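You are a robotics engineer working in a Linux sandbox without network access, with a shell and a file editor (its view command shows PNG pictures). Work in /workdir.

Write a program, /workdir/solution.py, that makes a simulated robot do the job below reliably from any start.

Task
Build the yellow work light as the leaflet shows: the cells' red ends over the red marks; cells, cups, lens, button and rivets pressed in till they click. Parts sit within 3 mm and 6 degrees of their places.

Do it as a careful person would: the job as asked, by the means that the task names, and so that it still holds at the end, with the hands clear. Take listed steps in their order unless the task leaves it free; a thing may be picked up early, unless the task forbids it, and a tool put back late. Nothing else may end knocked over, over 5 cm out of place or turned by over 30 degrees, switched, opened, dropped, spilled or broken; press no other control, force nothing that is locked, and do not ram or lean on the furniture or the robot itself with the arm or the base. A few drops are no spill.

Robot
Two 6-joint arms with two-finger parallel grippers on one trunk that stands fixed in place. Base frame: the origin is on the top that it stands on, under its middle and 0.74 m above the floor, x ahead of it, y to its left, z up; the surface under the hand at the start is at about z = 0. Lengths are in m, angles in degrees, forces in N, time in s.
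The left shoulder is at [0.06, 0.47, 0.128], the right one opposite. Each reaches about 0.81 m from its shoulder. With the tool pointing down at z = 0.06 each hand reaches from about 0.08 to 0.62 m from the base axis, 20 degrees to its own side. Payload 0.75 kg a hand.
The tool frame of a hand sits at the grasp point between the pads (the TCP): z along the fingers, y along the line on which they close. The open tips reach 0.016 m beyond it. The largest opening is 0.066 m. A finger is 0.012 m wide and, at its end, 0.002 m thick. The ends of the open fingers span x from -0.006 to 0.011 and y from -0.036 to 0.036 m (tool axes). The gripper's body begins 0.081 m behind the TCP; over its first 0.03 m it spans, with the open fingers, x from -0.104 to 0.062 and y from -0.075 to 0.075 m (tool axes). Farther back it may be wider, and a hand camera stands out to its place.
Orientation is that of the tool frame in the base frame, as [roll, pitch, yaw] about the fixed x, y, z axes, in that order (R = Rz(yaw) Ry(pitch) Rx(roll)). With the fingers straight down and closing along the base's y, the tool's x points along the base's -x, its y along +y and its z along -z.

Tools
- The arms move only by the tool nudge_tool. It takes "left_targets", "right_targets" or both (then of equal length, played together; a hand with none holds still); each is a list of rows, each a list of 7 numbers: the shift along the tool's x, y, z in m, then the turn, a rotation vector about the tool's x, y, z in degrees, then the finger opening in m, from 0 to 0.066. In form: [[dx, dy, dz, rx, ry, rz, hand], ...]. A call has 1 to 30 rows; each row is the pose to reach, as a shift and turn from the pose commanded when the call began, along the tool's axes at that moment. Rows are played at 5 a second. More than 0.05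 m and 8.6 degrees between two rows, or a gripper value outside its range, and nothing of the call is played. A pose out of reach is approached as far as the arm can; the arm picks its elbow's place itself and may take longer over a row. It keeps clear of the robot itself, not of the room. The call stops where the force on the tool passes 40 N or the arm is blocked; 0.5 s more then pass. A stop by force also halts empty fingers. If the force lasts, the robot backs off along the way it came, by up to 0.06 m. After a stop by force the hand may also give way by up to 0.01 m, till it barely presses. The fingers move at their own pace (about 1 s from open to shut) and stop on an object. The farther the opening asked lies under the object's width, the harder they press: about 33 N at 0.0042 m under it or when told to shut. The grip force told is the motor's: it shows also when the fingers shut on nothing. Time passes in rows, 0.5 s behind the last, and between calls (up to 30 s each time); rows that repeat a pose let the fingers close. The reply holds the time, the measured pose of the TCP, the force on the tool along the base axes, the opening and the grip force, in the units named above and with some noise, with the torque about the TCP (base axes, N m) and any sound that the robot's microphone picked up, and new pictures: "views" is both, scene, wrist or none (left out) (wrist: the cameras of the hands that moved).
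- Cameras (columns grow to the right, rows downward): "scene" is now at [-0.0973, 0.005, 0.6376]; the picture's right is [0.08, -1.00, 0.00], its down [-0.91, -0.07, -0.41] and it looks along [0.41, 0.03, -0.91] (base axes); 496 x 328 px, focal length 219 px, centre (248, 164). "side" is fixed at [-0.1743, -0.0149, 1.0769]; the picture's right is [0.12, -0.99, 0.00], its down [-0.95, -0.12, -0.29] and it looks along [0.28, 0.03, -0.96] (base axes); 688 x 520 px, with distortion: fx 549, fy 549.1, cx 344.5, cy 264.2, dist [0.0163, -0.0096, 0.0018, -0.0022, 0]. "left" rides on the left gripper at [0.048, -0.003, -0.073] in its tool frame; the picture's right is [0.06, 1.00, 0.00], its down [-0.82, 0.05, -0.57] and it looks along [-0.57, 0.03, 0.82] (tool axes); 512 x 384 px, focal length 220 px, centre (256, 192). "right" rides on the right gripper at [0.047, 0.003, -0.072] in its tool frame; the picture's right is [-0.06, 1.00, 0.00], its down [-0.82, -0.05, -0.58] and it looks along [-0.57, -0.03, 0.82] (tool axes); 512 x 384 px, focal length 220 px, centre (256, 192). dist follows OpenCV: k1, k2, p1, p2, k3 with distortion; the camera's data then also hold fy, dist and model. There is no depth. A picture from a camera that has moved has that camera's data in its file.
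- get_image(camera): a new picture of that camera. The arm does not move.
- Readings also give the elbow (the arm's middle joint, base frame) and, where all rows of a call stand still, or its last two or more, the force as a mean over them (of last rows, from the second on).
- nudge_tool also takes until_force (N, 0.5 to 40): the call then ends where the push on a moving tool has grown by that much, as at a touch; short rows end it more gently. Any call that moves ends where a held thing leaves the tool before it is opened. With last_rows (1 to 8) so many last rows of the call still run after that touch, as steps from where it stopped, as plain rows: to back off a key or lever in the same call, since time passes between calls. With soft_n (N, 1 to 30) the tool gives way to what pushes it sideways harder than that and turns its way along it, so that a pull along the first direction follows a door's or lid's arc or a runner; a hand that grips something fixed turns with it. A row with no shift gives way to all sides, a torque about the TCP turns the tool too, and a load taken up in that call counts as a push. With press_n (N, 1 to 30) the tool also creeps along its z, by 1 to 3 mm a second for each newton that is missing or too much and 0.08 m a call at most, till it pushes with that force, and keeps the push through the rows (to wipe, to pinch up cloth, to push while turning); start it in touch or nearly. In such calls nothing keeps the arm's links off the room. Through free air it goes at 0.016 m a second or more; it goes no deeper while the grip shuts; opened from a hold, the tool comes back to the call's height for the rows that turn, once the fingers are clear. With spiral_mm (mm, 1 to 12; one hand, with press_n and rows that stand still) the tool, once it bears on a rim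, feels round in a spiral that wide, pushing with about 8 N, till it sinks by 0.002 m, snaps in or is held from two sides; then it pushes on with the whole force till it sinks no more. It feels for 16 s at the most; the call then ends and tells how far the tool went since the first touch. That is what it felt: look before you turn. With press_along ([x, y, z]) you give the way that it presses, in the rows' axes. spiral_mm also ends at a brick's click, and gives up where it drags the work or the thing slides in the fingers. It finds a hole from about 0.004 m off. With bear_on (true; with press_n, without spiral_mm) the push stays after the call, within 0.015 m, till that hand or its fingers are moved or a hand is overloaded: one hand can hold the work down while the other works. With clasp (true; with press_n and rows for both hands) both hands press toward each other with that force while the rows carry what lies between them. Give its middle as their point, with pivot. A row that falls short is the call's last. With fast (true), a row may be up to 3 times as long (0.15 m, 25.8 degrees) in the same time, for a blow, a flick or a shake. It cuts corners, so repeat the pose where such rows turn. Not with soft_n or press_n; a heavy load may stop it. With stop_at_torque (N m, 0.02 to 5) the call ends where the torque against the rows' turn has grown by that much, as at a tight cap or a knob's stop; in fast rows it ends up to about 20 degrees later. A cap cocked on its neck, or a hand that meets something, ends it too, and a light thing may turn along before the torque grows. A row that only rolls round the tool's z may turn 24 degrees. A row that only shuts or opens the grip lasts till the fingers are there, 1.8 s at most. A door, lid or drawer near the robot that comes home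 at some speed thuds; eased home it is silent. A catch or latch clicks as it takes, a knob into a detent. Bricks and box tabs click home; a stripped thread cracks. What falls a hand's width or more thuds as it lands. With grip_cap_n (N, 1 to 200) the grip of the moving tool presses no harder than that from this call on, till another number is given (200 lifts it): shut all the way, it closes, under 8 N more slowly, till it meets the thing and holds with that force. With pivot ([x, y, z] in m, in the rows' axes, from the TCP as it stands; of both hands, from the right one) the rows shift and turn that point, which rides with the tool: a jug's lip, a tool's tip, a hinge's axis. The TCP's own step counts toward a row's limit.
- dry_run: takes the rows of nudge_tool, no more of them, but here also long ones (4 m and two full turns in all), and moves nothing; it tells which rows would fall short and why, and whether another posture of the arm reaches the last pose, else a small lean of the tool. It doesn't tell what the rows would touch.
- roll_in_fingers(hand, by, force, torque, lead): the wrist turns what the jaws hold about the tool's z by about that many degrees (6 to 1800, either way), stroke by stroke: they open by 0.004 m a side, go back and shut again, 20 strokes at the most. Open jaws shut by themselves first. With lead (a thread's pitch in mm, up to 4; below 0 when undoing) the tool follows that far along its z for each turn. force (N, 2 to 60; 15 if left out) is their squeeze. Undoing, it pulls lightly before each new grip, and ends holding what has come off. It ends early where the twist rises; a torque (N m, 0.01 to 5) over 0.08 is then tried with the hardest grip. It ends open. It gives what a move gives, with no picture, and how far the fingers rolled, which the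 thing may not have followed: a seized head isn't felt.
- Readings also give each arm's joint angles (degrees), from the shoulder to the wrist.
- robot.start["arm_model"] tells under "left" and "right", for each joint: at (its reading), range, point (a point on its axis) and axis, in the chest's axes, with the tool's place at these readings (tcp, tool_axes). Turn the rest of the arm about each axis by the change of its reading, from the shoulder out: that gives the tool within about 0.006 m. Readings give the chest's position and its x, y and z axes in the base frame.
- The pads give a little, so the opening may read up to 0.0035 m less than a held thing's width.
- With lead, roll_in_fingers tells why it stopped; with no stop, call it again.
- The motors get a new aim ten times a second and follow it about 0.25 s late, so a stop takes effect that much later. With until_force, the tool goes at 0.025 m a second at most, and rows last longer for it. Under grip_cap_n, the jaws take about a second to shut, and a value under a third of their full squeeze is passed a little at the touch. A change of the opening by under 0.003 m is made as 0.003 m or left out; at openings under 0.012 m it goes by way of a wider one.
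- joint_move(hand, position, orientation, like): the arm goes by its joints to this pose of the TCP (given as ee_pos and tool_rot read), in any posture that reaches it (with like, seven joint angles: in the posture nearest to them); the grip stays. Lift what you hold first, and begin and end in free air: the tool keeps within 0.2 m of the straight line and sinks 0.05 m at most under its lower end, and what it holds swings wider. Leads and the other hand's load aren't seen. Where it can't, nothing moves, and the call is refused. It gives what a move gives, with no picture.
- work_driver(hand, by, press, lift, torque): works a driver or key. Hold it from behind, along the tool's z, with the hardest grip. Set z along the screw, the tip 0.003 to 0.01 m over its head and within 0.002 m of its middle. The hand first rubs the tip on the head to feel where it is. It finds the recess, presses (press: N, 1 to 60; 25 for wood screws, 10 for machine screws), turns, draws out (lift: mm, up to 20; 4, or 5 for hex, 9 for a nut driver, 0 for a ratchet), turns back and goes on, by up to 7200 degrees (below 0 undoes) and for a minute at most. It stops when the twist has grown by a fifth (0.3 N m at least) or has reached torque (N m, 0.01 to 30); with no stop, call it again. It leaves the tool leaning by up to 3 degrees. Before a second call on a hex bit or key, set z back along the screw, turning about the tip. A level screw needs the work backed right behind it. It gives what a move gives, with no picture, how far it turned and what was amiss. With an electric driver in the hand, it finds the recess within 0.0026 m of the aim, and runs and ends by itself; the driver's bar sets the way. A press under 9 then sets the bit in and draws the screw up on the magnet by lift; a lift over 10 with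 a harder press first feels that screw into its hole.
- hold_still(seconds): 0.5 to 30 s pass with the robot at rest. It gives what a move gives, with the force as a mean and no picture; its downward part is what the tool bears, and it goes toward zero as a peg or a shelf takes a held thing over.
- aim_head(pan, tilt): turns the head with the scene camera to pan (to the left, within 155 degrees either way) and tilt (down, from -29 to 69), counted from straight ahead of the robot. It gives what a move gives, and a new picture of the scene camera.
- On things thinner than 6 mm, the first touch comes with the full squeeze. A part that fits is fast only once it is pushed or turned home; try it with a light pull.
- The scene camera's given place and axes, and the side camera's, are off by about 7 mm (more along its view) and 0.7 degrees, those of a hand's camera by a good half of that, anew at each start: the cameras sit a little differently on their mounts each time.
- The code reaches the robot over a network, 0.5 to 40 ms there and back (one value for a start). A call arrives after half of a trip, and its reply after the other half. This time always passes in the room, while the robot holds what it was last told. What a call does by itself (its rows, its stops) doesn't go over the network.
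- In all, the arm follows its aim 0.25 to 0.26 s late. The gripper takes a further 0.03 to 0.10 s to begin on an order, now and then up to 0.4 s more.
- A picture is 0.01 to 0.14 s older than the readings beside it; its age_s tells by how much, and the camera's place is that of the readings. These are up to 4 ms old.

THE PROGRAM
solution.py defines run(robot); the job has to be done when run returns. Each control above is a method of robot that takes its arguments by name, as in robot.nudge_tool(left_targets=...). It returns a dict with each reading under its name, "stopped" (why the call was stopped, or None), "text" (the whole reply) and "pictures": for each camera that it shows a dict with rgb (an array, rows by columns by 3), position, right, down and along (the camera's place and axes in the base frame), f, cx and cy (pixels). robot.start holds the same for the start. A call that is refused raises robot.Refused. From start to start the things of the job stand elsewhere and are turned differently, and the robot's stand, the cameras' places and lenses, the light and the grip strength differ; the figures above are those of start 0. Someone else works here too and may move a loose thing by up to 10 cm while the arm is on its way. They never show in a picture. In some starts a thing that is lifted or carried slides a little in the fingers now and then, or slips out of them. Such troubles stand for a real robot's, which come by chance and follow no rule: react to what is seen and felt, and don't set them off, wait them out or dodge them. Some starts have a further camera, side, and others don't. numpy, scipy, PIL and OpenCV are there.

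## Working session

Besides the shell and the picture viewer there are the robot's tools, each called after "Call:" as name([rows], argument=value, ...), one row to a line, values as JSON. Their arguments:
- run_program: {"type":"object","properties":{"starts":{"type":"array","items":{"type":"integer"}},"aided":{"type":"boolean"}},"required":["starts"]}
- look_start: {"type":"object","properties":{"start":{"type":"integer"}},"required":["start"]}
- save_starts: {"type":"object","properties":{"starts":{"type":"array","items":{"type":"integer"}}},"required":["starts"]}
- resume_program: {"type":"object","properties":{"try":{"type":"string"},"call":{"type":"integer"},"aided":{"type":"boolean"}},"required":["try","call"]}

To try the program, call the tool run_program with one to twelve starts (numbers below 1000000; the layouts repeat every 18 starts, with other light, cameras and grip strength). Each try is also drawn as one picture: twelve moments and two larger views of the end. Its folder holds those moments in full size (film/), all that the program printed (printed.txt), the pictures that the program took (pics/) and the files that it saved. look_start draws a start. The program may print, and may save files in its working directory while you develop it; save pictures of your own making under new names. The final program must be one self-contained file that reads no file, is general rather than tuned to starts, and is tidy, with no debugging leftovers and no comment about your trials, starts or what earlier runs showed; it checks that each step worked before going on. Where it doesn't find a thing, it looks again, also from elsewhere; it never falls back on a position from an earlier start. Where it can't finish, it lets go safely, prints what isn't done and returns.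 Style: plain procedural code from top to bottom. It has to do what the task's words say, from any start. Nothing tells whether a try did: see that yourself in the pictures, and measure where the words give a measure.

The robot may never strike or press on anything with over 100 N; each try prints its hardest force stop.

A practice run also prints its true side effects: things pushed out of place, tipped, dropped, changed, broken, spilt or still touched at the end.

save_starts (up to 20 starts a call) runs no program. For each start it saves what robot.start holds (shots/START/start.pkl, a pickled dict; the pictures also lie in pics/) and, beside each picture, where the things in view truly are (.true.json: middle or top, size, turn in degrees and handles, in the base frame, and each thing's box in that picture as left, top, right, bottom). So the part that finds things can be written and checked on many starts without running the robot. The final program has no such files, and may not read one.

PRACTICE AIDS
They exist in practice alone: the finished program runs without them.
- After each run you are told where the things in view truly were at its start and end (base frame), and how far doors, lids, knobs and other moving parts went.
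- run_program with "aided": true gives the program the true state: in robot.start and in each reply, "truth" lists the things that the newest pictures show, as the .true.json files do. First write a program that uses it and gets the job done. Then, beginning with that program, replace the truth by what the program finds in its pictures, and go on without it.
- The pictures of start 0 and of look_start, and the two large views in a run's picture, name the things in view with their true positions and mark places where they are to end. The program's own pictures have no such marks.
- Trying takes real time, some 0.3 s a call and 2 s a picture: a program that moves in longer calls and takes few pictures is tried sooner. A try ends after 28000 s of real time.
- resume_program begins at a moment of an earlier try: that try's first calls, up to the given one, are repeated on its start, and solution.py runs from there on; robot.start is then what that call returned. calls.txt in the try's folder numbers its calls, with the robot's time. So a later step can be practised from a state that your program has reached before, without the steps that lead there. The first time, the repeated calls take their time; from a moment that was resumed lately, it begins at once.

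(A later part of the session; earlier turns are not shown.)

```bash
cd /workdir && cat src/47_moves* src/50_survey*
```

```text
# ---------------------------------------------------------------------------------------------
# Moving the hands
# ---------------------------------------------------------------------------------------------

def raised(pose, height):
    return shift(z=height) @ pose


def home(arm):
    return shift(290, 1.06 * SHOULDERS[arm["hand"]][1], 260) @ turn(y=180)


def moving_points(arm):
    points = hand_points(max(arm["opening"], arm["grip"]))
    return np.vstack([points, apply(arm["hold"], skin(arm["held"]["kind"]))]) if arm["held"] else points


def free_move(job, arm, aims):
    """Plays rows through free air."""
    reply = play(job, arm, aims)
    if reply["stopped"]:
        raise Trouble(reply["stopped"])
    arm["adrift"] |= bool(np.any(abs(arm["aim"] - arm["joints"] - lead(arm["joints"], 0)) > SLACK + 0.9))


def within_reach(arm, pose):
    """Draws a pose toward the shoulder as far as it takes to keep the elbow bent."""
    inward = unit((SHOULDERS[arm["hand"]] - apply(pose, (0, 0, -WRIST_TO_TCP))) * (1, 1, 0))
    for _ in range(30):
        if joints_for(arm, pose)[2] > LOWEST[2] + 1:
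            break
        pose = shift(*3 * inward) @ pose
    return pose


def route(arm, start, goal, points, level, bow):
    """Poses across the table, swung about the shoulder and bowed aside, with the lowest point above `level`."""
    ends = [within_reach(arm, raised(pose, max(0, level - apply(pose, points)[:, 2].min()))) for pose in (start, goal)]
    first, last = (joints_for(arm, pose) for pose in ends)
    lows = [apply(pose, points)[:, 2].min() for pose in ends]
    count = int(max((np.linalg.norm(goal[:3, 3] - start[:3, 3]) + np.linalg.norm(bow)) / 18, abs(last - first).max() / 10)) + 3
    poses = []
    for part in np.linspace(0, 1, count):
        pose = forward(arm["hand"], first + (last - first) * part + arm["offsets"])
        lift = np.interp(part, (0, 1), lows) - apply(pose, points)[:, 2].min()
        poses.append(within_reach(arm, shift(*np.multiply(bow, np.sin(np.pi * part)), lift) @ pose))
    return poses


def find_route(job, arm, start, goal, margin):
    """The lowest clear way to above the goal, as joint angles, or None."""
    points, around = moving_points(arm), []
    for solid, into, doubt in obstacles(job, arm["held"]):
        ends = min(clearance([(solid, into, doubt)], apply(raised(pose, 100), points), margin + 2) for pose in (start, goal))
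        around.append((solid, into, doubt - (margin + 2 - ends)))
    bows = [(0, 0)] + [(size * np.cos(a), size * np.sin(a)) for size in (50, 110) for a in np.arange(4) * np.pi / 2]
    for bow in bows:
        for level in (16, 30, 45, 60, 75, 100, 150) if bow == (0, 0) else (75, 130):
            poses = route(arm, start, raised(goal, 10), points, max(level, margin), bow)
            way = [joints_for(arm, pose) for pose in poses]
            if all(in_range(q, -2) for q in way) and abs(np.diff(way, axis=0)).max() < 40 and clearance(
                    around, np.vstack([apply(pose, points) for pose in poses[1:-1]]), margin) >= margin:
                return way
    return None


def travel(job, arm, goal, margin=14, easing=0.4):
    """Goes up, across, and straight down to the goal, if need be by way of the arm's home."""
    if arm["adrift"]:
        rise(job, arm, 15)
        reset_aim(job, arm)
    way = find_route(job, arm, tool(arm), goal, margin)
    if way is None:
        legs = [find_route(job, arm, *ends, margin) for ends in ((tool(arm), home(arm)), (home(arm), goal))]
        if None in legs:
            raise Trouble("no clear way")
        way = legs[0] + legs[1]
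    across = [q + lead(q, -DOWNWARD) for q in way]
    top = forward(arm["hand"], way[-1] + arm["offsets"])[2, 3] - goal[2, 3]
    down = [q + lead(q, DOWNWARD) for q in plumb_line(arm, goal, top)[::-1]]
    arm.update(bias=np.zeros(6), sides=DOWNWARD)
    free_move(job, arm, glide(arm["hand"], [arm["aim"], across[0]], 0.8) + glide(arm["hand"], across, 0.7)
              + glide(arm["hand"], across[-1:] + down, easing))
    check_hold(arm)


def plumb_line(arm, pose, height):
    """The joint angles along the way from a pose straight up."""
    return [joints_for(arm, within_reach(arm, raised(pose, z))) for z in np.linspace(0, height, int(height / 10) + 2)]


def aim_at(arm, q):
    """The aims that bring the joints to these angles, going on as they last came down."""
    return q + lead(q, arm["sides"]) + arm["bias"]


def run_up(job, arm, goal):
    """Backs every joint off and brings it slowly onto a pose in free air, learning how far short it stays."""
    end, above = plumb_line(arm, goal, 7)
    arm["sides"] = np.sign(end - above + RUN_UP / 5)
    run, aim = end - above + arm["sides"] * abs(RUN_UP), aim_at(arm, end)
    back = end - run + lead(end, -arm["sides"]) + arm["bias"]
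    free_move(job, arm, [back] * 2 + [aim - run * part for part in (1, 0.72, 0.46, 0.25, 0.1, 0.02, 0)])
    arm["bias"] = np.clip(arm["bias"] + 0.7 * (end - arm["joints"]), -1.5, 1.5)


def align(job, arm, goal, point, tolerance):
    """Comes onto a pose again and again, till a point of the tool is right over its place."""
    for attempt in range(6):
        miss = apply(tool(arm), point) - apply(goal, point)
        twist = np.linalg.norm(step_between(goal, tool(arm))[3:])
        if max(np.linalg.norm(miss[:2]), abs(miss[2]) / 4, twist * 1.4) < tolerance + 0.08 * attempt ** 2:
            return
        run_up(job, arm, goal)
    raise Trouble("the arm does not come onto its pose")


def height_over(arm, goal):
    return tool(arm)[2, 3] - goal[2, 3]


def sink(job, arm, goal):
    """Goes straight down to the goal in short steps, for as long as the tool follows."""
    lag, clicks = 0.0, job["clicks"]
    while height_over(arm, goal) > 0.8:
        before = height_over(arm, goal)
        level = max(before - 6, 0) - lag
        start, end = arm["aim"], aim_at(arm, joints_for(arm, within_reach(arm, raised(goal, level))))
        reply = play(job, arm, [start + (end - start) * part for part in (0.4, 0.72, 0.92, 1)])
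        lag = np.clip(0.7 * (height_over(arm, goal) - level), -1, 1.5)
        if reply["stopped"] or job["clicks"] > clicks or before - height_over(arm, goal) < 0.8:
            break


def rise(job, arm, height):
    """Goes straight up from where the tool is, each joint first taking up its slack."""
    line = plumb_line(arm, tool(arm), max(height, 5))
    line = [q + lead(q, np.clip((line[1] - line[0]) / 0.2, -1, 1)) for q in line]
    free_move(job, arm, line[:1] + glide(arm["hand"], line, 0.8, 0.5))


def set_grip(job, arm, opening):
    arm["grip"] = float(np.clip(opening, 0, 66))
    play(job, arm, [arm["aim"]] * 2)


def holding(arm):
    return abs(arm["opening"] + 1.5 - GRIPS[arm["held"]["kind"]]["width"]) < 4.5


def check_hold(arm):
    if arm["held"] and not holding(arm):
        raise Trouble("the %s is not in the fingers" % arm["held"]["kind"])


def park(job, arm):
    if np.linalg.norm(tool(arm)[:3, 3] - home(arm)[:3, 3]) > 40:
        travel(job, arm, home(arm), easing=0.8)


def clear_hands(job):
    for arm in job["arms"].values():
        park(job, arm)
    return True


# ---------------------------------------------------------------------------------------------
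# Searching the whole table
# ---------------------------------------------------------------------------------------------

GLANCES = ((0, 66), (20, 60), (-20, 60), (45, 62), (-45, 62), (0, 52))
CELL, MAP_HEIGHT = 2.0, 8.0
MAP = np.stack(np.meshgrid(np.arange(-90, 690, CELL), np.arange(-560, 620, CELL), [MAP_HEIGHT], indexing="ij"), -1)[:, :, 0]

# What to look for, from large to small: length, width, the height at which it shows, and the
# least match that counts.
FOOTPRINTS = {
    "back": (210, 60, 10, 0.4), "front": (214, 70, 17, 0.35), "stand": (180, 80, 6, 0.4), "strip": (144, 48, 8, 0.4),
    "lens": (142, 37, 8, 0.3), "cell": (65, 18, 9, 0.3), "button": (17, 17, 9, 0.2), "switch": (36, 36, 6, 0.15),
    "cup": (31, 31, 11, 0.2), "rivet": (13, 13, 6, 0.12),
}


def hide(view, points):
    """Leaves out of a picture what lies within the outline of these points."""
    local = apply(inv(view["pose"]), points)
    if local[:, 2].min() > 20:
        cv2.fillConvexPoly(view["open"], cv2.convexHull(np.int32(np.clip(project(view, local), -5000, 5000))), 0)


def table_maps(view):
    """The table as seen from straight above: where it is in sight, and how much each spot looks like each thing."""
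    local = apply(inv(view["pose"]), MAP)
    pixels = project(view, local)
    sight = np.float32((local[..., 2] > 50) & (local[..., 2] < 5.5 * view["f"]) & (sample(view["open"], pixels) > 0.99))
    features = sample(view["features"], pixels)
    for spread in (0.09, 0.05):
        mat = sight * np.exp(-((features / np.float32([4 * spread, spread, spread])) ** 2).sum(axis=2))
        features -= cv2.blur(features * mat[..., None], (51, 51)) / (cv2.blur(mat, (51, 51))[..., None] + 0.01)
    bright, warm, green = features.transpose(2, 0, 1)
    coloured = np.maximum(ramp(warm, 0.35, 0.6), ramp(abs(green), 0.08, 0.18))
    other = np.maximum(np.maximum(ramp(warm, 0.025, 0.09), ramp(abs(bright - 0.05), 0.15, 0.4)), coloured)
    plain = other * (1 - coloured)
    square = np.ones((11, 11))
    seen = np.zeros_like(sight)
    bare = cv2.findNonZero(cv2.morphologyEx(np.uint8(sight * (other < 0.5)), cv2.MORPH_OPEN, square))
    if bare is not None:
        cv2.fillConvexPoly(seen, cv2.convexHull(bare), 1)
    seen = cv2.erode(seen, np.ones((5, 5))) * sight
    maps = {
        "leaflet": other * sight, "mat": (1 - other) * sight,
        "back": ramp(warm, 0.4, 0.7),
        "front": ramp(-bright, 0.35, 0.6),
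        "stand": plain * ramp(-bright, -0.2, -0.05) * ramp(bright, -0.7, -0.5),
        "strip": plain * ramp(bright + warm, -0.1, 0.7),
        "lens": plain * ramp(bright, -0.1, 0.02),
        "cell": np.maximum(ramp(green, 0.08, 0.2) * ramp(bright, -0.7, -0.5), ramp(warm, 0.4, 0.7) * ramp(-green, 0.05, 0.15)),
        "button": ramp(warm, 0.35, 1.0),
        "switch": np.maximum(ramp(green, 0.05, 0.15), ramp(-bright, 0.3, 0.6)),
        "cup": plain * ramp(cv2.morphologyEx(bright, cv2.MORPH_GRADIENT, square), 0.1, 0.5),
        "rivet": (1 - coloured) * ramp(warm, 0.0, 0.08) * ramp(cv2.morphologyEx(bright, cv2.MORPH_TOPHAT, square), 0.03, 0.3) * ramp(bright, -0.05, 0.15),
    }
    return seen, {kind: np.float32(image) for kind, image in maps.items()}


def patch(along, across, length, width):
    """Which spots lie on a footprint: a round one if it is as long as wide."""
    if length == width:
        return np.float32(np.hypot(along, across) <= length / 2)
    return np.float32((abs(along) <= length / 2) & (abs(across) <= width / 2))


def best_match(images, kernels):
    """The best place on the map for one kernel to each image; the kernels are keyed by their heading."""
    best = (-np.inf, None, None)
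    for yaw, pair in kernels.items():
        scores = sum(cv2.filter2D(image, -1, kernel, borderType=cv2.BORDER_CONSTANT) for image, kernel in zip(images, pair))
        if scores.max() > best[0]:
            best = (scores.max(), MAP.reshape(-1, 3)[scores.argmax()], yaw)
    return best


def kernel_axes(size, yaw):
    x, y = np.meshgrid(*[np.arange(-(size // 4), size // 4 + 1) * CELL] * 2, indexing="ij")
    return x * np.cos(yaw * RAD) + y * np.sin(yaw * RAD), y * np.cos(yaw * RAD) - x * np.sin(yaw * RAD)


def on_level(view, point, height):
    """The point of that height which the camera sees in line with this one."""
    eye = view["pose"][:3, 3]
    return eye + (point - eye) * (height - eye[2]) / (point[2] - eye[2])


def find_leaflet(view):
    """The middle of the leaflet's foot, with x pointing away from the robot."""
    _, maps = table_maps(view)
    kernels = {}
    for yaw in np.arange(-15, 15.1, 1.5):
        along, across = kernel_axes(500, yaw)
        sheet, before = patch(along - 6, across, 12, 420), patch(along + 6, across, 12, 420)
        beside = patch(along - 6, abs(across) - 226, 12, 26)
        kernels[yaw] = (sheet / sheet.sum(), 0.7 * before / before.sum() + 0.3 * beside / beside.sum())
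    score, point, yaw = best_match((maps["leaflet"], maps["mat"]), kernels)
    return flat(*on_level(view, point, 0)[:2], yaw) if score > 1.35 else None


def find_things(view, wanted, refuted, stands):
    """The kinds and rough places of up to so many things of each kind, except where they proved not to be."""
    seen, maps = table_maps(view)
    free, stand, found = seen.copy(), np.zeros_like(seen), []
    for known in stands:
        stand = patch(*apply(inv(known["pose"]), MAP).transpose(2, 0, 1)[:2], 192, 92)
    for kind, point in refuted:
        maps[kind] *= np.linalg.norm(MAP[..., :2] - point, axis=2) > 22
    for kind, (length, width, height, least) in FOOTPRINTS.items():
        kernels = {}
        for yaw in range(0, 180, 6) if length > width else (0,):
            along, across = kernel_axes(length + 40, yaw)
            inside = patch(along, across, length, width)
            ring = patch(along, across, length + 20, width + 20) - patch(along, across, length + 4, width + 4)
            kernels[yaw] = (inside / inside.sum(), -0.7 * ring / ring.sum())
        for _ in range(wanted[kind]):
            usable = free if kind in ("cell", "button", "switch", "rivet") else free * (1 - stand)
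            score, point, yaw = best_match((maps[kind] * usable, np.maximum(maps[kind] * usable, 0.4 * (1 - seen))), kernels)
            if score < least:
                break
            found.append({"kind": kind, "pose": flat(*on_level(view, point, height)[:2], yaw) @ lying(kind), "sure": False})
            along, across, _ = apply(inv(flat(*point[:2], yaw)), MAP).transpose(2, 0, 1)
            cover = patch(along, across, length + 12, width + 12)
            if kind in ("back", "front"):
                beyond = patch(along, across, length + 70, width + 12) * cv2.dilate(np.float32(maps[kind] > 0.5), np.ones((5, 5)))
                cover = np.maximum(cover, beyond)
            stand, free = (cover, free) if kind == "stand" else (stand, free * (1 - cover))
    return found


def cube(middle, *half):
    return middle + np.array([(i, j, k) for i in SIDES for j in SIDES for k in SIDES]) * half


def hide_room(job, view):
    """Leaves out of a picture the leaflet, the wall and the robot."""
    hide(view, apply(job["leaflet"], [(x, 214 * side, z) for x, z in ((-3, 0), (150, 270), (195, 0)) for side in SIDES]))
    for y in range(-750, 750, 150):
        hide(view, apply(job["leaflet"], cube((290, y + 75, 0), 105, 76, 0)))
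    hide(view, np.vstack([cube((0, 0, 5), 55, 55, 5), cube((-150, 0, 400), 25, 25, 1)]))
    for hand, arm in job["arms"].items():
        shoulder, wrist, a = SHOULDERS[hand], apply(tool(arm), (0, 0, -WRIST_TO_TCP)), np.arange(0, 360, 30) * RAD
        foot = [np.c_[shoulder[0] + 108 * np.cos(a), shoulder[1] + 108 * np.sin(a), z + 0 * a] for z in (0, 20)]
        hide(view, np.vstack(foot + [cube(shoulder, 35), cube(shoulder - (120, 0, 90), 45)]))
        hide(view, np.vstack([cube(shoulder, 30), cube(arm["elbow"], 30)]))
        hide(view, np.vstack([cube(wrist, 40), cube(arm["elbow"], 40)]))
        hide(view, apply(tool(arm), cube((-20, 0, -90), 85, 80, 110)))


def take_stock(job, view):
    """Adds to the known things those missing ones that a picture shows."""
    hide_room(job, view)
    for thing in job["things"]:
        if thing["kind"] != "stand":
            hide(view, apply(thing["pose"], corners(shape_of(thing), 8)))
    wanted = {kind: count - len(things_of(job, kind)) for kind, count in job["left"].items()}
    job["things"] += find_things(view, wanted, job["refuted"], things_of(job, "stand"))


def things_of(job, kind):
    return [thing for thing in job["things"] if thing["kind"] == kind]


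def scene_view(job, pan, tilt):
    picture = call(job, "aim_head", pan=pan, tilt=tilt)["pictures"]["scene"]
    return make_view(picture, shift(*job["bias"]) @ given_pose(picture))


def survey(job, kind):
    """Looks the table over with the head's camera, turning it till a thing of this kind is known."""
    clear_hands(job)
    for pan, tilt in GLANCES:
        view = scene_view(job, pan, tilt)
        if not job["leaflet seen"]:
            leaflet = find_leaflet(view)
            if leaflet is None:
                continue
            job["leaflet"], job["leaflet seen"] = leaflet, True
        take_stock(job, view)
        if things_of(job, kind):
            return
```

```bash
cd /workdir && cat src/60_look* src/70_plan*
```

```text
# ---------------------------------------------------------------------------------------------
# Close looks with a hand's camera
# ---------------------------------------------------------------------------------------------

REACHES = (6, 4, 3, 2.5, 2, 2)
ROUND = ("cup", "button")


def nominal_mount(hand):
    side = np.sign(SHOULDERS[hand][1])
    right, along = unit(np.array([0.0595 * side, 0.998, 0])), unit(np.array([-0.574, 0.0343 * side, 0.818]))
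    mount = shift(47.5, -3 * side, -72.5)
    mount[:3, :3] = Rotation.from_matrix(np.array([right, np.cross(along, right), along]).T).as_matrix()
    return mount


def look(job, arm):
    picture = play(job, arm, [arm["aim"]], views="wrist")["pictures"][arm["hand"]]
    view = make_view(picture, tool(arm) @ arm["mount"])
    hide_fingers(view, arm["mount"], arm["opening"])
    arm["optics"] = {key: view[key] for key in ("f", "centre", "open")}
    if arm["held"]:
        arm["held"]["pose"] = tool(arm) @ arm["hold"]
    return dict(view, picture=picture)


def neighbours(job, thing):
    return [(shape_of(other), other["pose"]) for other in job["things"] if other is not thing and other["sure"]
            and np.linalg.norm(other["pose"][:2, 3] - thing["pose"][:2, 3]) < 45 + reach_of(other) + reach_of(thing)]


def reach_of(thing):
    return FOOTPRINTS[thing["kind"]][0] / 2


def on_light(job, kind, pose):
    if kind in ("back", "stand"):
        return False
    x, y, z = apply(inv(job["back"]["pose"]), pose[:3, 3])
    return abs(x) < 105 and abs(y) < 28 and z > 8


def resting(job, kind, pose):
    """The belief that a thing rests on the table, the stand or the light, about where the pose puts it."""
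    if on_light(job, kind, pose):
        return belief(pose, (6, 6, 3, 3, 3, 5 if len(SHAPES[kind]["boxes"]) else 0.1), pose)
    foot = pose @ inv(lying(kind))
    gap = min([np.linalg.norm(np.maximum(abs(apply(inv(stand["pose"]), foot[:3, 3])[:2]) - (90, 40), 0))
               for stand in things_of(job, "stand") if kind != "stand"], default=99)
    leaning = kind == "cell" and gap < 33
    level = flat(foot[0, 3], foot[1, 3], heading(foot[:, 0]), 6 if gap == 0 else 2 * leaning)
    spread = (20, 20, 2.5 if gap < 10 or leaning else 1, 0.5, 8 if leaning else 0.5, 0.1 if kind in ROUND else 15)
    return belief(level @ lying(kind), spread, level)


def search_turns(job, thing, radius):
    """By which angles a thing may be turned from how it is thought to lie."""
    kind = thing["kind"]
    if kind in ROUND or radius < 20 or on_light(job, kind, thing["pose"]):
        return (0,)
    circle = 180 if kind in ("switch", "lens") else 360
    if radius > 50 or kind in ("switch", "rivet"):
        return range(0, circle, 6 if reach_of(thing) > 50 else 15)
    return [flip + yaw for flip in range(0, 180 if thing["sure"] else circle, 180) for yaw in (0, -4, 4, -8, 8)]


def pictured(job, pose):
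    """Whether a find lies behind the leaflet's foot, and so is only a drawing on it."""
    x, y, _ = apply(inv(job["leaflet"]), pose[:3, 3])
    return x > 15 and abs(y) < 205


def best_fit(job, view, thing, radius):
    """Seeks a thing within `radius` of where it is thought to be."""
    kind, solid, others = thing["kind"], shape_of(thing), neighbours(job, thing)
    view = dict(view, open=view["open"].copy())
    for twin in things_of(job, kind):
        if twin is not thing and twin["sure"] and (radius > 28 or not thing["sure"]):
            hide(view, apply(twin["pose"], skin(kind)))
    pixels = int(radius * view["f"] / np.linalg.norm(thing["pose"][:3, 3] - view["pose"][:3, 3])) + 2
    starts = [slide(view, solid, footing(thing) @ turn(z=yaw) @ lying(kind), pixels, others)
              for yaw in search_turns(job, thing, radius)]
    fits = []
    for _, pose in sorted(starts, key=lambda start: pictured(job, start[1]) - start[0])[:3]:
        level, certainty = resting(job, kind, pose)
        fits.append(refine(view, solid, pose, (shift(*(thing["pose"] - level)[:2, 3]) @ level, certainty), others, REACHES))
    return max(fits, key=lambda fit: fit["score"] * np.sqrt(fit["count"]))


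def locate(job, view, thing, radius):
    """Sets a thing's pose from a picture, and tells whether it was found there."""
    fit = best_fit(job, view, thing, radius)
    found = fit["score"] > (0.48 if reach_of(thing) > 30 else 0.55) and fit["count"] > 9 and not pictured(job, fit["pose"])
    if found:
        thing.update(pose=fit["pose"], sure=True, certainty=fit["certainty"])
    return found


def in_sight(view, thing):
    """The share of a thing that lies in the open part of a picture."""
    local = apply(inv(view["pose"]) @ thing["pose"], skin(thing["kind"]))
    return np.mean(sample(view["open"], project(view, local)) * (local[:, 2] > 30) * (np.linalg.norm(local, axis=1) < 330))


def locate_around(job, view, point):
    """Finds the things near a point that are known only roughly."""
    for thing in sorted(job["things"], key=lambda thing: -reach_of(thing)):
        near = np.linalg.norm(thing["pose"][:2, 3] - point[:2]) < 130 + reach_of(thing)
        if near and not thing["sure"] and in_sight(view, thing) > (0.5 if reach_of(thing) > 50 else 0.9):
            locate(job, view, thing, 28)


def viewpoints(job, arm, point, distance, leans, margin=12):
    """The clear poses from which the camera sees a point from above, with their joint angles and leans."""
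    points, around, found = moving_points(arm), obstacles(job, arm["held"]), []
    for lean, roll in leans:
        for yaw in range(0, 360, 30):
            pose = shift(*point) @ turn(z=yaw) @ turn(y=180 - lean) @ turn(x=roll) @ shift(0.14 * distance - 47.5, 0, 72.5 - distance)
            q, swept = joints_for(arm, pose), apply(pose, points)
            if suits(arm, pose, 5) and swept[:, 2].min() > 30 + margin and clearance(around, swept, margin) >= margin:
                found.append((pose, q, np.hypot(lean, roll)))
    return found


def look_at(job, arm, thing, distance=165, margin=12):
    """Takes a picture of a thing, a long one lying across it."""
    def cost(choice):
        pose, q, lean = choice
        lengthwise = abs(pose[:3, 0] @ footing(thing)[:3, 0]) * (reach_of(thing) > 30)
        return lean / 12 + abs(q - arm["joints"])[3:].max() / 150 + abs(q[5]) / 150 + 3 * lengthwise ** 2

    for leans in (((0, 0), (15, 0), (0, -15), (0, 15)), ((30, 0), (15, -25), (15, 25), (-15, 0), (42, 0))):
        for farther in (0, 45):
            choices = viewpoints(job, arm, footing(thing)[:3, 3], distance + farther, leans, margin)
            if choices:
                travel(job, arm, min(choices, key=cost)[0], margin, 0.7)
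                return look(job, arm)
    raise Trouble("the %s cannot be looked at" % thing["kind"])


def nearer_arm(job, thing):
    return min(job["arms"].values(), key=lambda arm: np.linalg.norm(SHOULDERS[arm["hand"]] - thing["pose"][:3, 3]) - 150 * arm["known"])


def take_turn(job, arm):
    for other in job["arms"].values():
        if other is not arm:
            park(job, other)


def forget(job, thing):
    job["things"] = [other for other in job["things"] if other is not thing]


def seek(job, arm, thing):
    """Looks closely at a thing and at what lies round it, and from farther off if it is not where it was."""
    take_turn(job, arm)
    for distance, radius in ((165, 28), (215, 50), (255, 110)):
        view = look_at(job, arm, thing, distance + reach_of(thing) / 5)
        found = locate(job, view, thing, radius)
        locate_around(job, view, thing["pose"][:3, 3])
        if found:
            return radius < 50 or locate(job, look_at(job, arm, thing, 165 + reach_of(thing) / 5), thing, 28)
    return False


def sweep(job, kind):
    """Looks the table over with the hands' cameras, spot by spot, till a thing of this kind is known."""
    for x, y in ((x, y * side) for side in SIDES[::-1] for x, y in ((170, 110), (370, 110), (400, 370), (190, 290))):
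        spot = {"kind": kind, "pose": shift(x, y) @ lying(kind)}
        arm = nearer_arm(job, spot)
        take_turn(job, arm)
        take_stock(job, look_at(job, arm, spot, 280))
        if things_of(job, kind):
            return


def inspect(job, arm, thing):
    """Makes sure of a loose thing. One that is not there, or never was where a hand can go, is forgotten."""
    try:
        found = seek(job, arm, thing)
    except Trouble:
        if thing["sure"]:
            raise
        found = False
    if not found:
        forget(job, thing)
        job["refuted"].append((thing["kind"], footing(thing)[:2, 3]))
    return found


def find_hold(job, arm, view):
    """Measures how the part sits in the fingers, where it may have slid."""
    thing, pose = arm["held"], tool(arm) @ arm["hold"]
    thing["pose"], fits = pose, []
    solid = SHADED_RIVET if thing["kind"] == "rivet" and pose[2, 2] > 0.7 else shape_of(thing)
    prior, others = belief(pose, (2, 0.25, 1.5, 0.5, 2, 0.5), tool(arm)), neighbours(job, thing)
    for along, down in ((0, 0), (0, 4), (-4, 0), (4, 0)) + ((-9, 0), (9, 0)) * (reach_of(thing) > 30):
        fit = refine(view, solid, shift(*along * tool(arm)[:3, 0]) @ raised(pose, -down), prior, others, (8,) + REACHES)
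        fits.append((fit["score"] * np.sqrt(fit["count"]) * (1 - np.linalg.norm((fit["pose"] - pose)[:3, 3]) / 80), fit))
    fit = max(fits, key=lambda pair: pair[0])[1]
    if fit["score"] > 0.4:
        thing["pose"], arm["hold"] = fit["pose"], inv(tool(arm)) @ fit["pose"]
    return fit["score"] > 0.4


# ---------------------------------------------------------------------------------------------
# Learning where an arm truly is, from pictures of the light's back
# ---------------------------------------------------------------------------------------------

def solve_arm(arm, sightings, place, spread):
    """The joints' offsets and the camera's seat that explain the sightings, and the back's place with them."""
    def mounted(x):
        return stepped(TIP, x[9:]) @ inv(TIP) @ arm["first mount"]

    def misses(x):
        eye, back = mounted(x), flat(*(place + x[:3]))
        return np.concatenate([weights @ step_between(seen, inv(forward(arm["hand"], q + x[3:9]) @ eye) @ back)
                               for q, seen, weights in sightings] + [x / spreads])

    spreads = np.r_[spread, spread, spread / 3, 1, 1.5, 1.5, 3, 3, 3, 0.2, 0.2, 0.4, 0.5, 0.5, 0.3]
    x = least_squares(misses, least_squares(misses, np.zeros(15), method="lm").x, loss="soft_l1", f_scale=2, x_scale="jac", max_nfev=15).x
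    arm["offsets"], arm["mount"] = x[3:9], mounted(x)
    return flat(*(place + x[:3])), np.sqrt(np.mean(misses(x) ** 2))


def sight_back(job, arm, view, radius, turns, heights):
    """The back's pose in a picture, without trusting the arm: as a pose, and as a sighting for solve_arm."""
    back = job["back"]
    starts = [slide(view, shape_of(back), raised(back["pose"], z) @ turn(z=yaw), radius) for yaw in turns for z in heights]
    fits = [refine(view, shape_of(back), pose, belief(pose, (30, 30, 30, 10, 10, 10)), reaches=(9, 7, 6) + REACHES)
            for _, pose in sorted(starts, key=lambda start: -start[0])[:4]]
    fit = max(fits, key=lambda fit: fit["score"] * np.sqrt(fit["count"]))
    if fit["score"] < 0.5 or fit["count"] < 40:
        return None, None
    noise = 0.3 * np.linalg.inv(fit["certainty"] + 1e-4 * np.eye(6)) + np.diag([0.2, 0.2, 0.2, 0.05, 0.05, 0.05]) ** 2
    return fit["pose"], (arm["joints"], inv(view["pose"]) @ fit["pose"], np.linalg.inv(np.linalg.cholesky(noise)))


def spread_out(choices, count):
    """So many viewpoints whose wrists differ most, in the order of the hand's turn."""
    wrists = np.array([q[3:] * (1, 1.5, 0.35) for _, q, _ in choices])
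    chosen = [int(np.linalg.norm(wrists - wrists.mean(axis=0), axis=1).argmax())]
    while len(chosen) < min(count, len(choices)):
        chosen.append(int(np.linalg.norm(wrists[:, None] - wrists[chosen], axis=2).min(axis=1).argmax()))
    return sorted((choices[number] for number in chosen), key=lambda choice: choice[1][5])


def calibrate(job, arm):
    """Tells whether the arm is known now; if not, all stays as it was."""
    back, before = job["back"], job["back"]["pose"]
    take_turn(job, arm)
    view = look_at(job, arm, back, 215, 30)
    arm["mount"] = arm["first mount"] = fit_mount(view["picture"], nominal_mount(arm["hand"]), arm["opening"])
    turns = [flip + yaw for flip in (0, 180) for yaw in (-8, -4, 0, 4, 8)]
    pose, sighting = sight_back(job, arm, look(job, arm), 64, turns, (-12, 0, 12))
    if pose is None:
        return False
    known, spread = (before, 0.6) if back["sure"] else (pose, 100)
    place, sightings = np.r_[known[:2, 3], heading(known[:, 0])], [sighting]
    back["pose"], misfit = solve_arm(arm, sightings, place, spread)
    leans = ((0, 0), (22, 0), (-12, 0), (8, -20), (8, 20))
    for goal, _, _ in spread_out(viewpoints(job, arm, raised(back["pose"], 15)[:3, 3], 175, leans, 18), 6):
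        travel(job, arm, goal, 15, 0.6)
        pose, sighting = sight_back(job, arm, look(job, arm), 36, (-3, 0, 3), (0,))
        if pose is not None:
            sightings.append(sighting)
            back["pose"], misfit = solve_arm(arm, sightings, place, spread)
    if len(sightings) >= 4 and misfit < 4:
        back["sure"] = arm["known"] = True
    else:
        back["pose"], arm["offsets"] = before, np.zeros(6)
    return arm["known"]


# ---------------------------------------------------------------------------------------------
# Choosing grips and places
# ---------------------------------------------------------------------------------------------

def grasps(kind):
    """The tool's poses in a part's axes that grip it, each with its cost."""
    grip, slants = GRIPS[kind], [(lean, 0) for lean in (0, 10, -10, 20, -20, 30, -30)]
    slants += [(39, 0), (45, 0)] * (kind == "rivet")
    slants += [(lean, 12 * side) for lean in (0, 20, -20) for side in SIDES] * (kind in ("cell", "rivet"))
    for lean, roll in slants:
        sine, depth = np.sin(lean * RAD), grip["contact"] - grip["low"] - abs(roll) * (grip["width"] + 10) / 160
        for along in grip["alongs"]:
            tip = shift(along + depth * sine, 0, grip["contact"]) @ turn(x=roll) @ shift(z=5 * abs(sine) - depth)
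            for spin in range(0, 360, grip["spin"]):
                yield (abs(lean) / 8 + abs(roll) / 2.5 + abs(along - grip["alongs"][0]) / 15,
                       inv(lying(kind)) @ turn(z=spin) @ tip @ turn(y=180 - lean) @ inv(TIP))


def pose_cost(arm, pose, opening, around, headroom, overlap=1):
    """How ill a pose suits an arm: infinite if it is out of reach, or the fingers overlap something by more than allowed."""
    if not suits(arm, pose, 4) or not suits(arm, raised(pose, headroom), 1):
        return np.inf
    q, points = joints_for(arm, pose), apply(pose, hand_points(opening))
    body = min(clearance(around, points[:len(BODY)], 7), points[:len(BODY), 2].min() - 3)
    gap = clearance(around, points[len(BODY):], body) if body > -1 else -np.inf
    repeats = sum(np.linalg.norm((pose - tried)[:3] * (50, 50, 50, 1)) < 25 for tried in arm["tried"])
    awkward = max(0, 48 - q[2]) / 8 + max(0, 30 - q[4]) / 8 + abs(q[5]) / 200
    return (7 - gap) ** 2 / 5 + 10 * (gap < -1) + awkward + 1.5 * repeats if gap > -overlap else np.inf


def plan(job, thing, pose, targets):
    """The best arm, grasp, opening and target for bringing a part from a pose to one of the targets."""
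    width, around = GRIPS[thing["kind"]]["width"], obstacles(job, thing)
    best = {"cost": np.inf}
    for arm in (arm for arm in job["arms"].values() if arm["known"]):
        for cost, grasp in grasps(thing["kind"]):
            if cost >= best["cost"]:
                continue
            extra, opening = min((pose_cost(arm, pose @ grasp, width + room, around, 70, 5) + (11 - room) / 4, min(width + room, 66))
                                 for room in (11, 6, 4))
            for target in targets if cost + extra < best["cost"] else ():
                camera = apply(target @ grasp, (60, 0, 0)) - job["back"]["pose"][:3, 3]
                total = cost + extra + min(np.linalg.norm(camera[:2]), 160) / 80 + 5 * ((target @ grasp)[2, 0] < -0.6)
                total += pose_cost(arm, target @ grasp, width + 6, around, 45) if total < best["cost"] else 0
                if total < best["cost"]:
                    best = {"cost": total, "arm": arm, "grasp": grasp, "opening": opening, "target": target}
    return best


def seats(job, kind, seat):
    """The equal poses at which the fingers can leave a part in its seat."""
    above = job["back"]["pose"] @ raised(seat, FITS[kind]["release"])
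    return [above @ turn(z=spin) for spin in range(0, 360, FITS[kind]["spin"])]


def spines(places, length):
    """Points along the middle of a footprint, for rows of x, y and heading."""
    along = np.linspace(-length / 2, length / 2, int(length / 25) + 2)
    x, y, yaw = places.T[..., None]
    return np.dstack([x + along * np.cos(yaw * RAD), y + along * np.sin(yaw * RAD), 4 + 0 * x * along])


def from_shoulder(hand, points):
    return np.linalg.norm(points[..., :2] - SHOULDERS[hand][:2], axis=-1)


def grid(xs, ys, yaws):
    return np.stack(np.meshgrid(xs, ys, yaws), axis=-1).reshape(-1, 3).astype(float)


def choose_site(job):
    """Where to build the light so that the fewest parts have to be handled twice, and what lies in the way there."""
    back = job["back"]
    places = np.vstack([np.r_[back["pose"][:2, 3], heading(back["pose"][:, 0])],
                        grid(range(154, 400, 12), range(-156, 157, 12), range(0, 180, 15))])
    middle, ends = spines(places, 170), spines(places, 192)[:, (0, -1)]
    far = {hand: from_shoulder(hand, ends).max(axis=1) for hand in SHOULDERS}
    cost = 1.2 * (np.arange(len(places)) > 0) + np.maximum(np.minimum(*far.values()) - 480, 0) / 100
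    cost += 100 * (np.maximum(*far.values()) > 690) + 100 * (np.minimum(*far.values()) > 560)
    cost[1:] += 100 * (from_shoulder(nearer_arm(job, back)["hand"], places[1:]) > 545)
    fixed = obstacles(job, *job["things"])
    for obstacle, room in zip(fixed, (110, 60, 80, 80, 75, 60)):
        cost += np.maximum(room - ground_gaps(obstacle, middle).min(axis=1), 0) / 5
    gaps = []
    for thing in (thing for thing in job["things"] if thing is not back):
        gap = ground_gaps((shape_of(thing), inv(thing["pose"]), 0), middle).min(axis=1) - 30
        gap[0] = 99
        gaps.append((thing, gap))
        cost += (100 if thing["kind"] == "stand" else 1.1) * (gap < 14) + 0.3 * ramp(-gap, -30, -14)
        if thing["kind"] != "stand":
            cost += np.min([np.maximum(ramp(far[hand], 552, 580), ramp(from_shoulder(hand, thing["pose"][:3, 3]), 560, 600))
                            for hand in SHOULDERS], axis=0)
    best = cost.argmin()
    return flat(*places[best]), sorted(((gap[best], thing) for thing, gap in gaps if gap[best] < 40), key=lambda pair: pair[0])


def free_spots(job, thing, site):
    """Poses on the bare table, clear of the site, that suit a part which is to go there."""
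    kind = thing["kind"]
    length, width = FOOTPRINTS[kind][:2]
    places = grid(range(110, 440, 20), range(-400, 401, 20), (0,) if kind in ROUND else range(0, 360, 30))
    middle = spines(places, length - width)
    around = obstacles(job, thing) + [(SHAPES["back"], inv(site), 10)]
    gap = np.min([ground_gaps(obstacle, middle).min(axis=1) - obstacle[2] for obstacle in around], axis=0) - width / 2
    near = min(SHOULDERS, key=lambda hand: from_shoulder(hand, site[:3, 3]))
    serving = [hand for hand in SHOULDERS if hand == near or from_shoulder(hand, spines(np.array(
        [np.r_[site[:2, 3], heading(site[:, 0])]]), 192)).max() < 560]
    reach = np.min([from_shoulder(hand, places) for hand in serving], axis=0)
    fetch = from_shoulder(nearer_arm(job, thing)["hand"], places)
    cost = (np.maximum(50 - gap, 0) / 10 + np.maximum(abs(reach - 400) - 90, 0) / 15 + np.maximum(fetch - 520, 0) / 15
            + np.linalg.norm(places[:, :2] - footing(thing)[:2, 3], axis=1) / 150)
    while True:
        best = np.where(gap > 12, cost, np.inf).argmin()
        if gap[best] <= 12:
            return
        here = np.linalg.norm(places[:, :2] - places[best, :2], axis=1)
        yield [flat(*place) @ lying(kind) for place in places[(here < 1) & (gap > max(12, min(gap[best], 50) - 10))]]
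        gap[here < 45] = 0


def plan_aside(job, thing, site, then=None):
    """A plan for laying a part on a free spot, from which it can go to one of the poses `then`."""
    for _, spots in zip(range(10), free_spots(job, thing, site)):
        if then:
            onward = np.array([plan(job, thing, spot, then)["cost"] for spot in spots])
            spots = [spot for spot, cost in zip(spots, onward) if cost < min(onward.min() + 1.5, 16)]
        elif thing["kind"] not in ROUND:
            spots = sorted(spots, key=lambda spot: np.linalg.norm(step_between(thing["pose"], spot)[3:]))[:5]
        choice = plan(job, thing, thing["pose"], [spot @ turn(z=spin) for spot in spots
                                                  for spin in (range(0, 360, 45) if thing["kind"] in ROUND else (0,))])
        if choice["cost"] < np.inf:
            return choice
    return None
```

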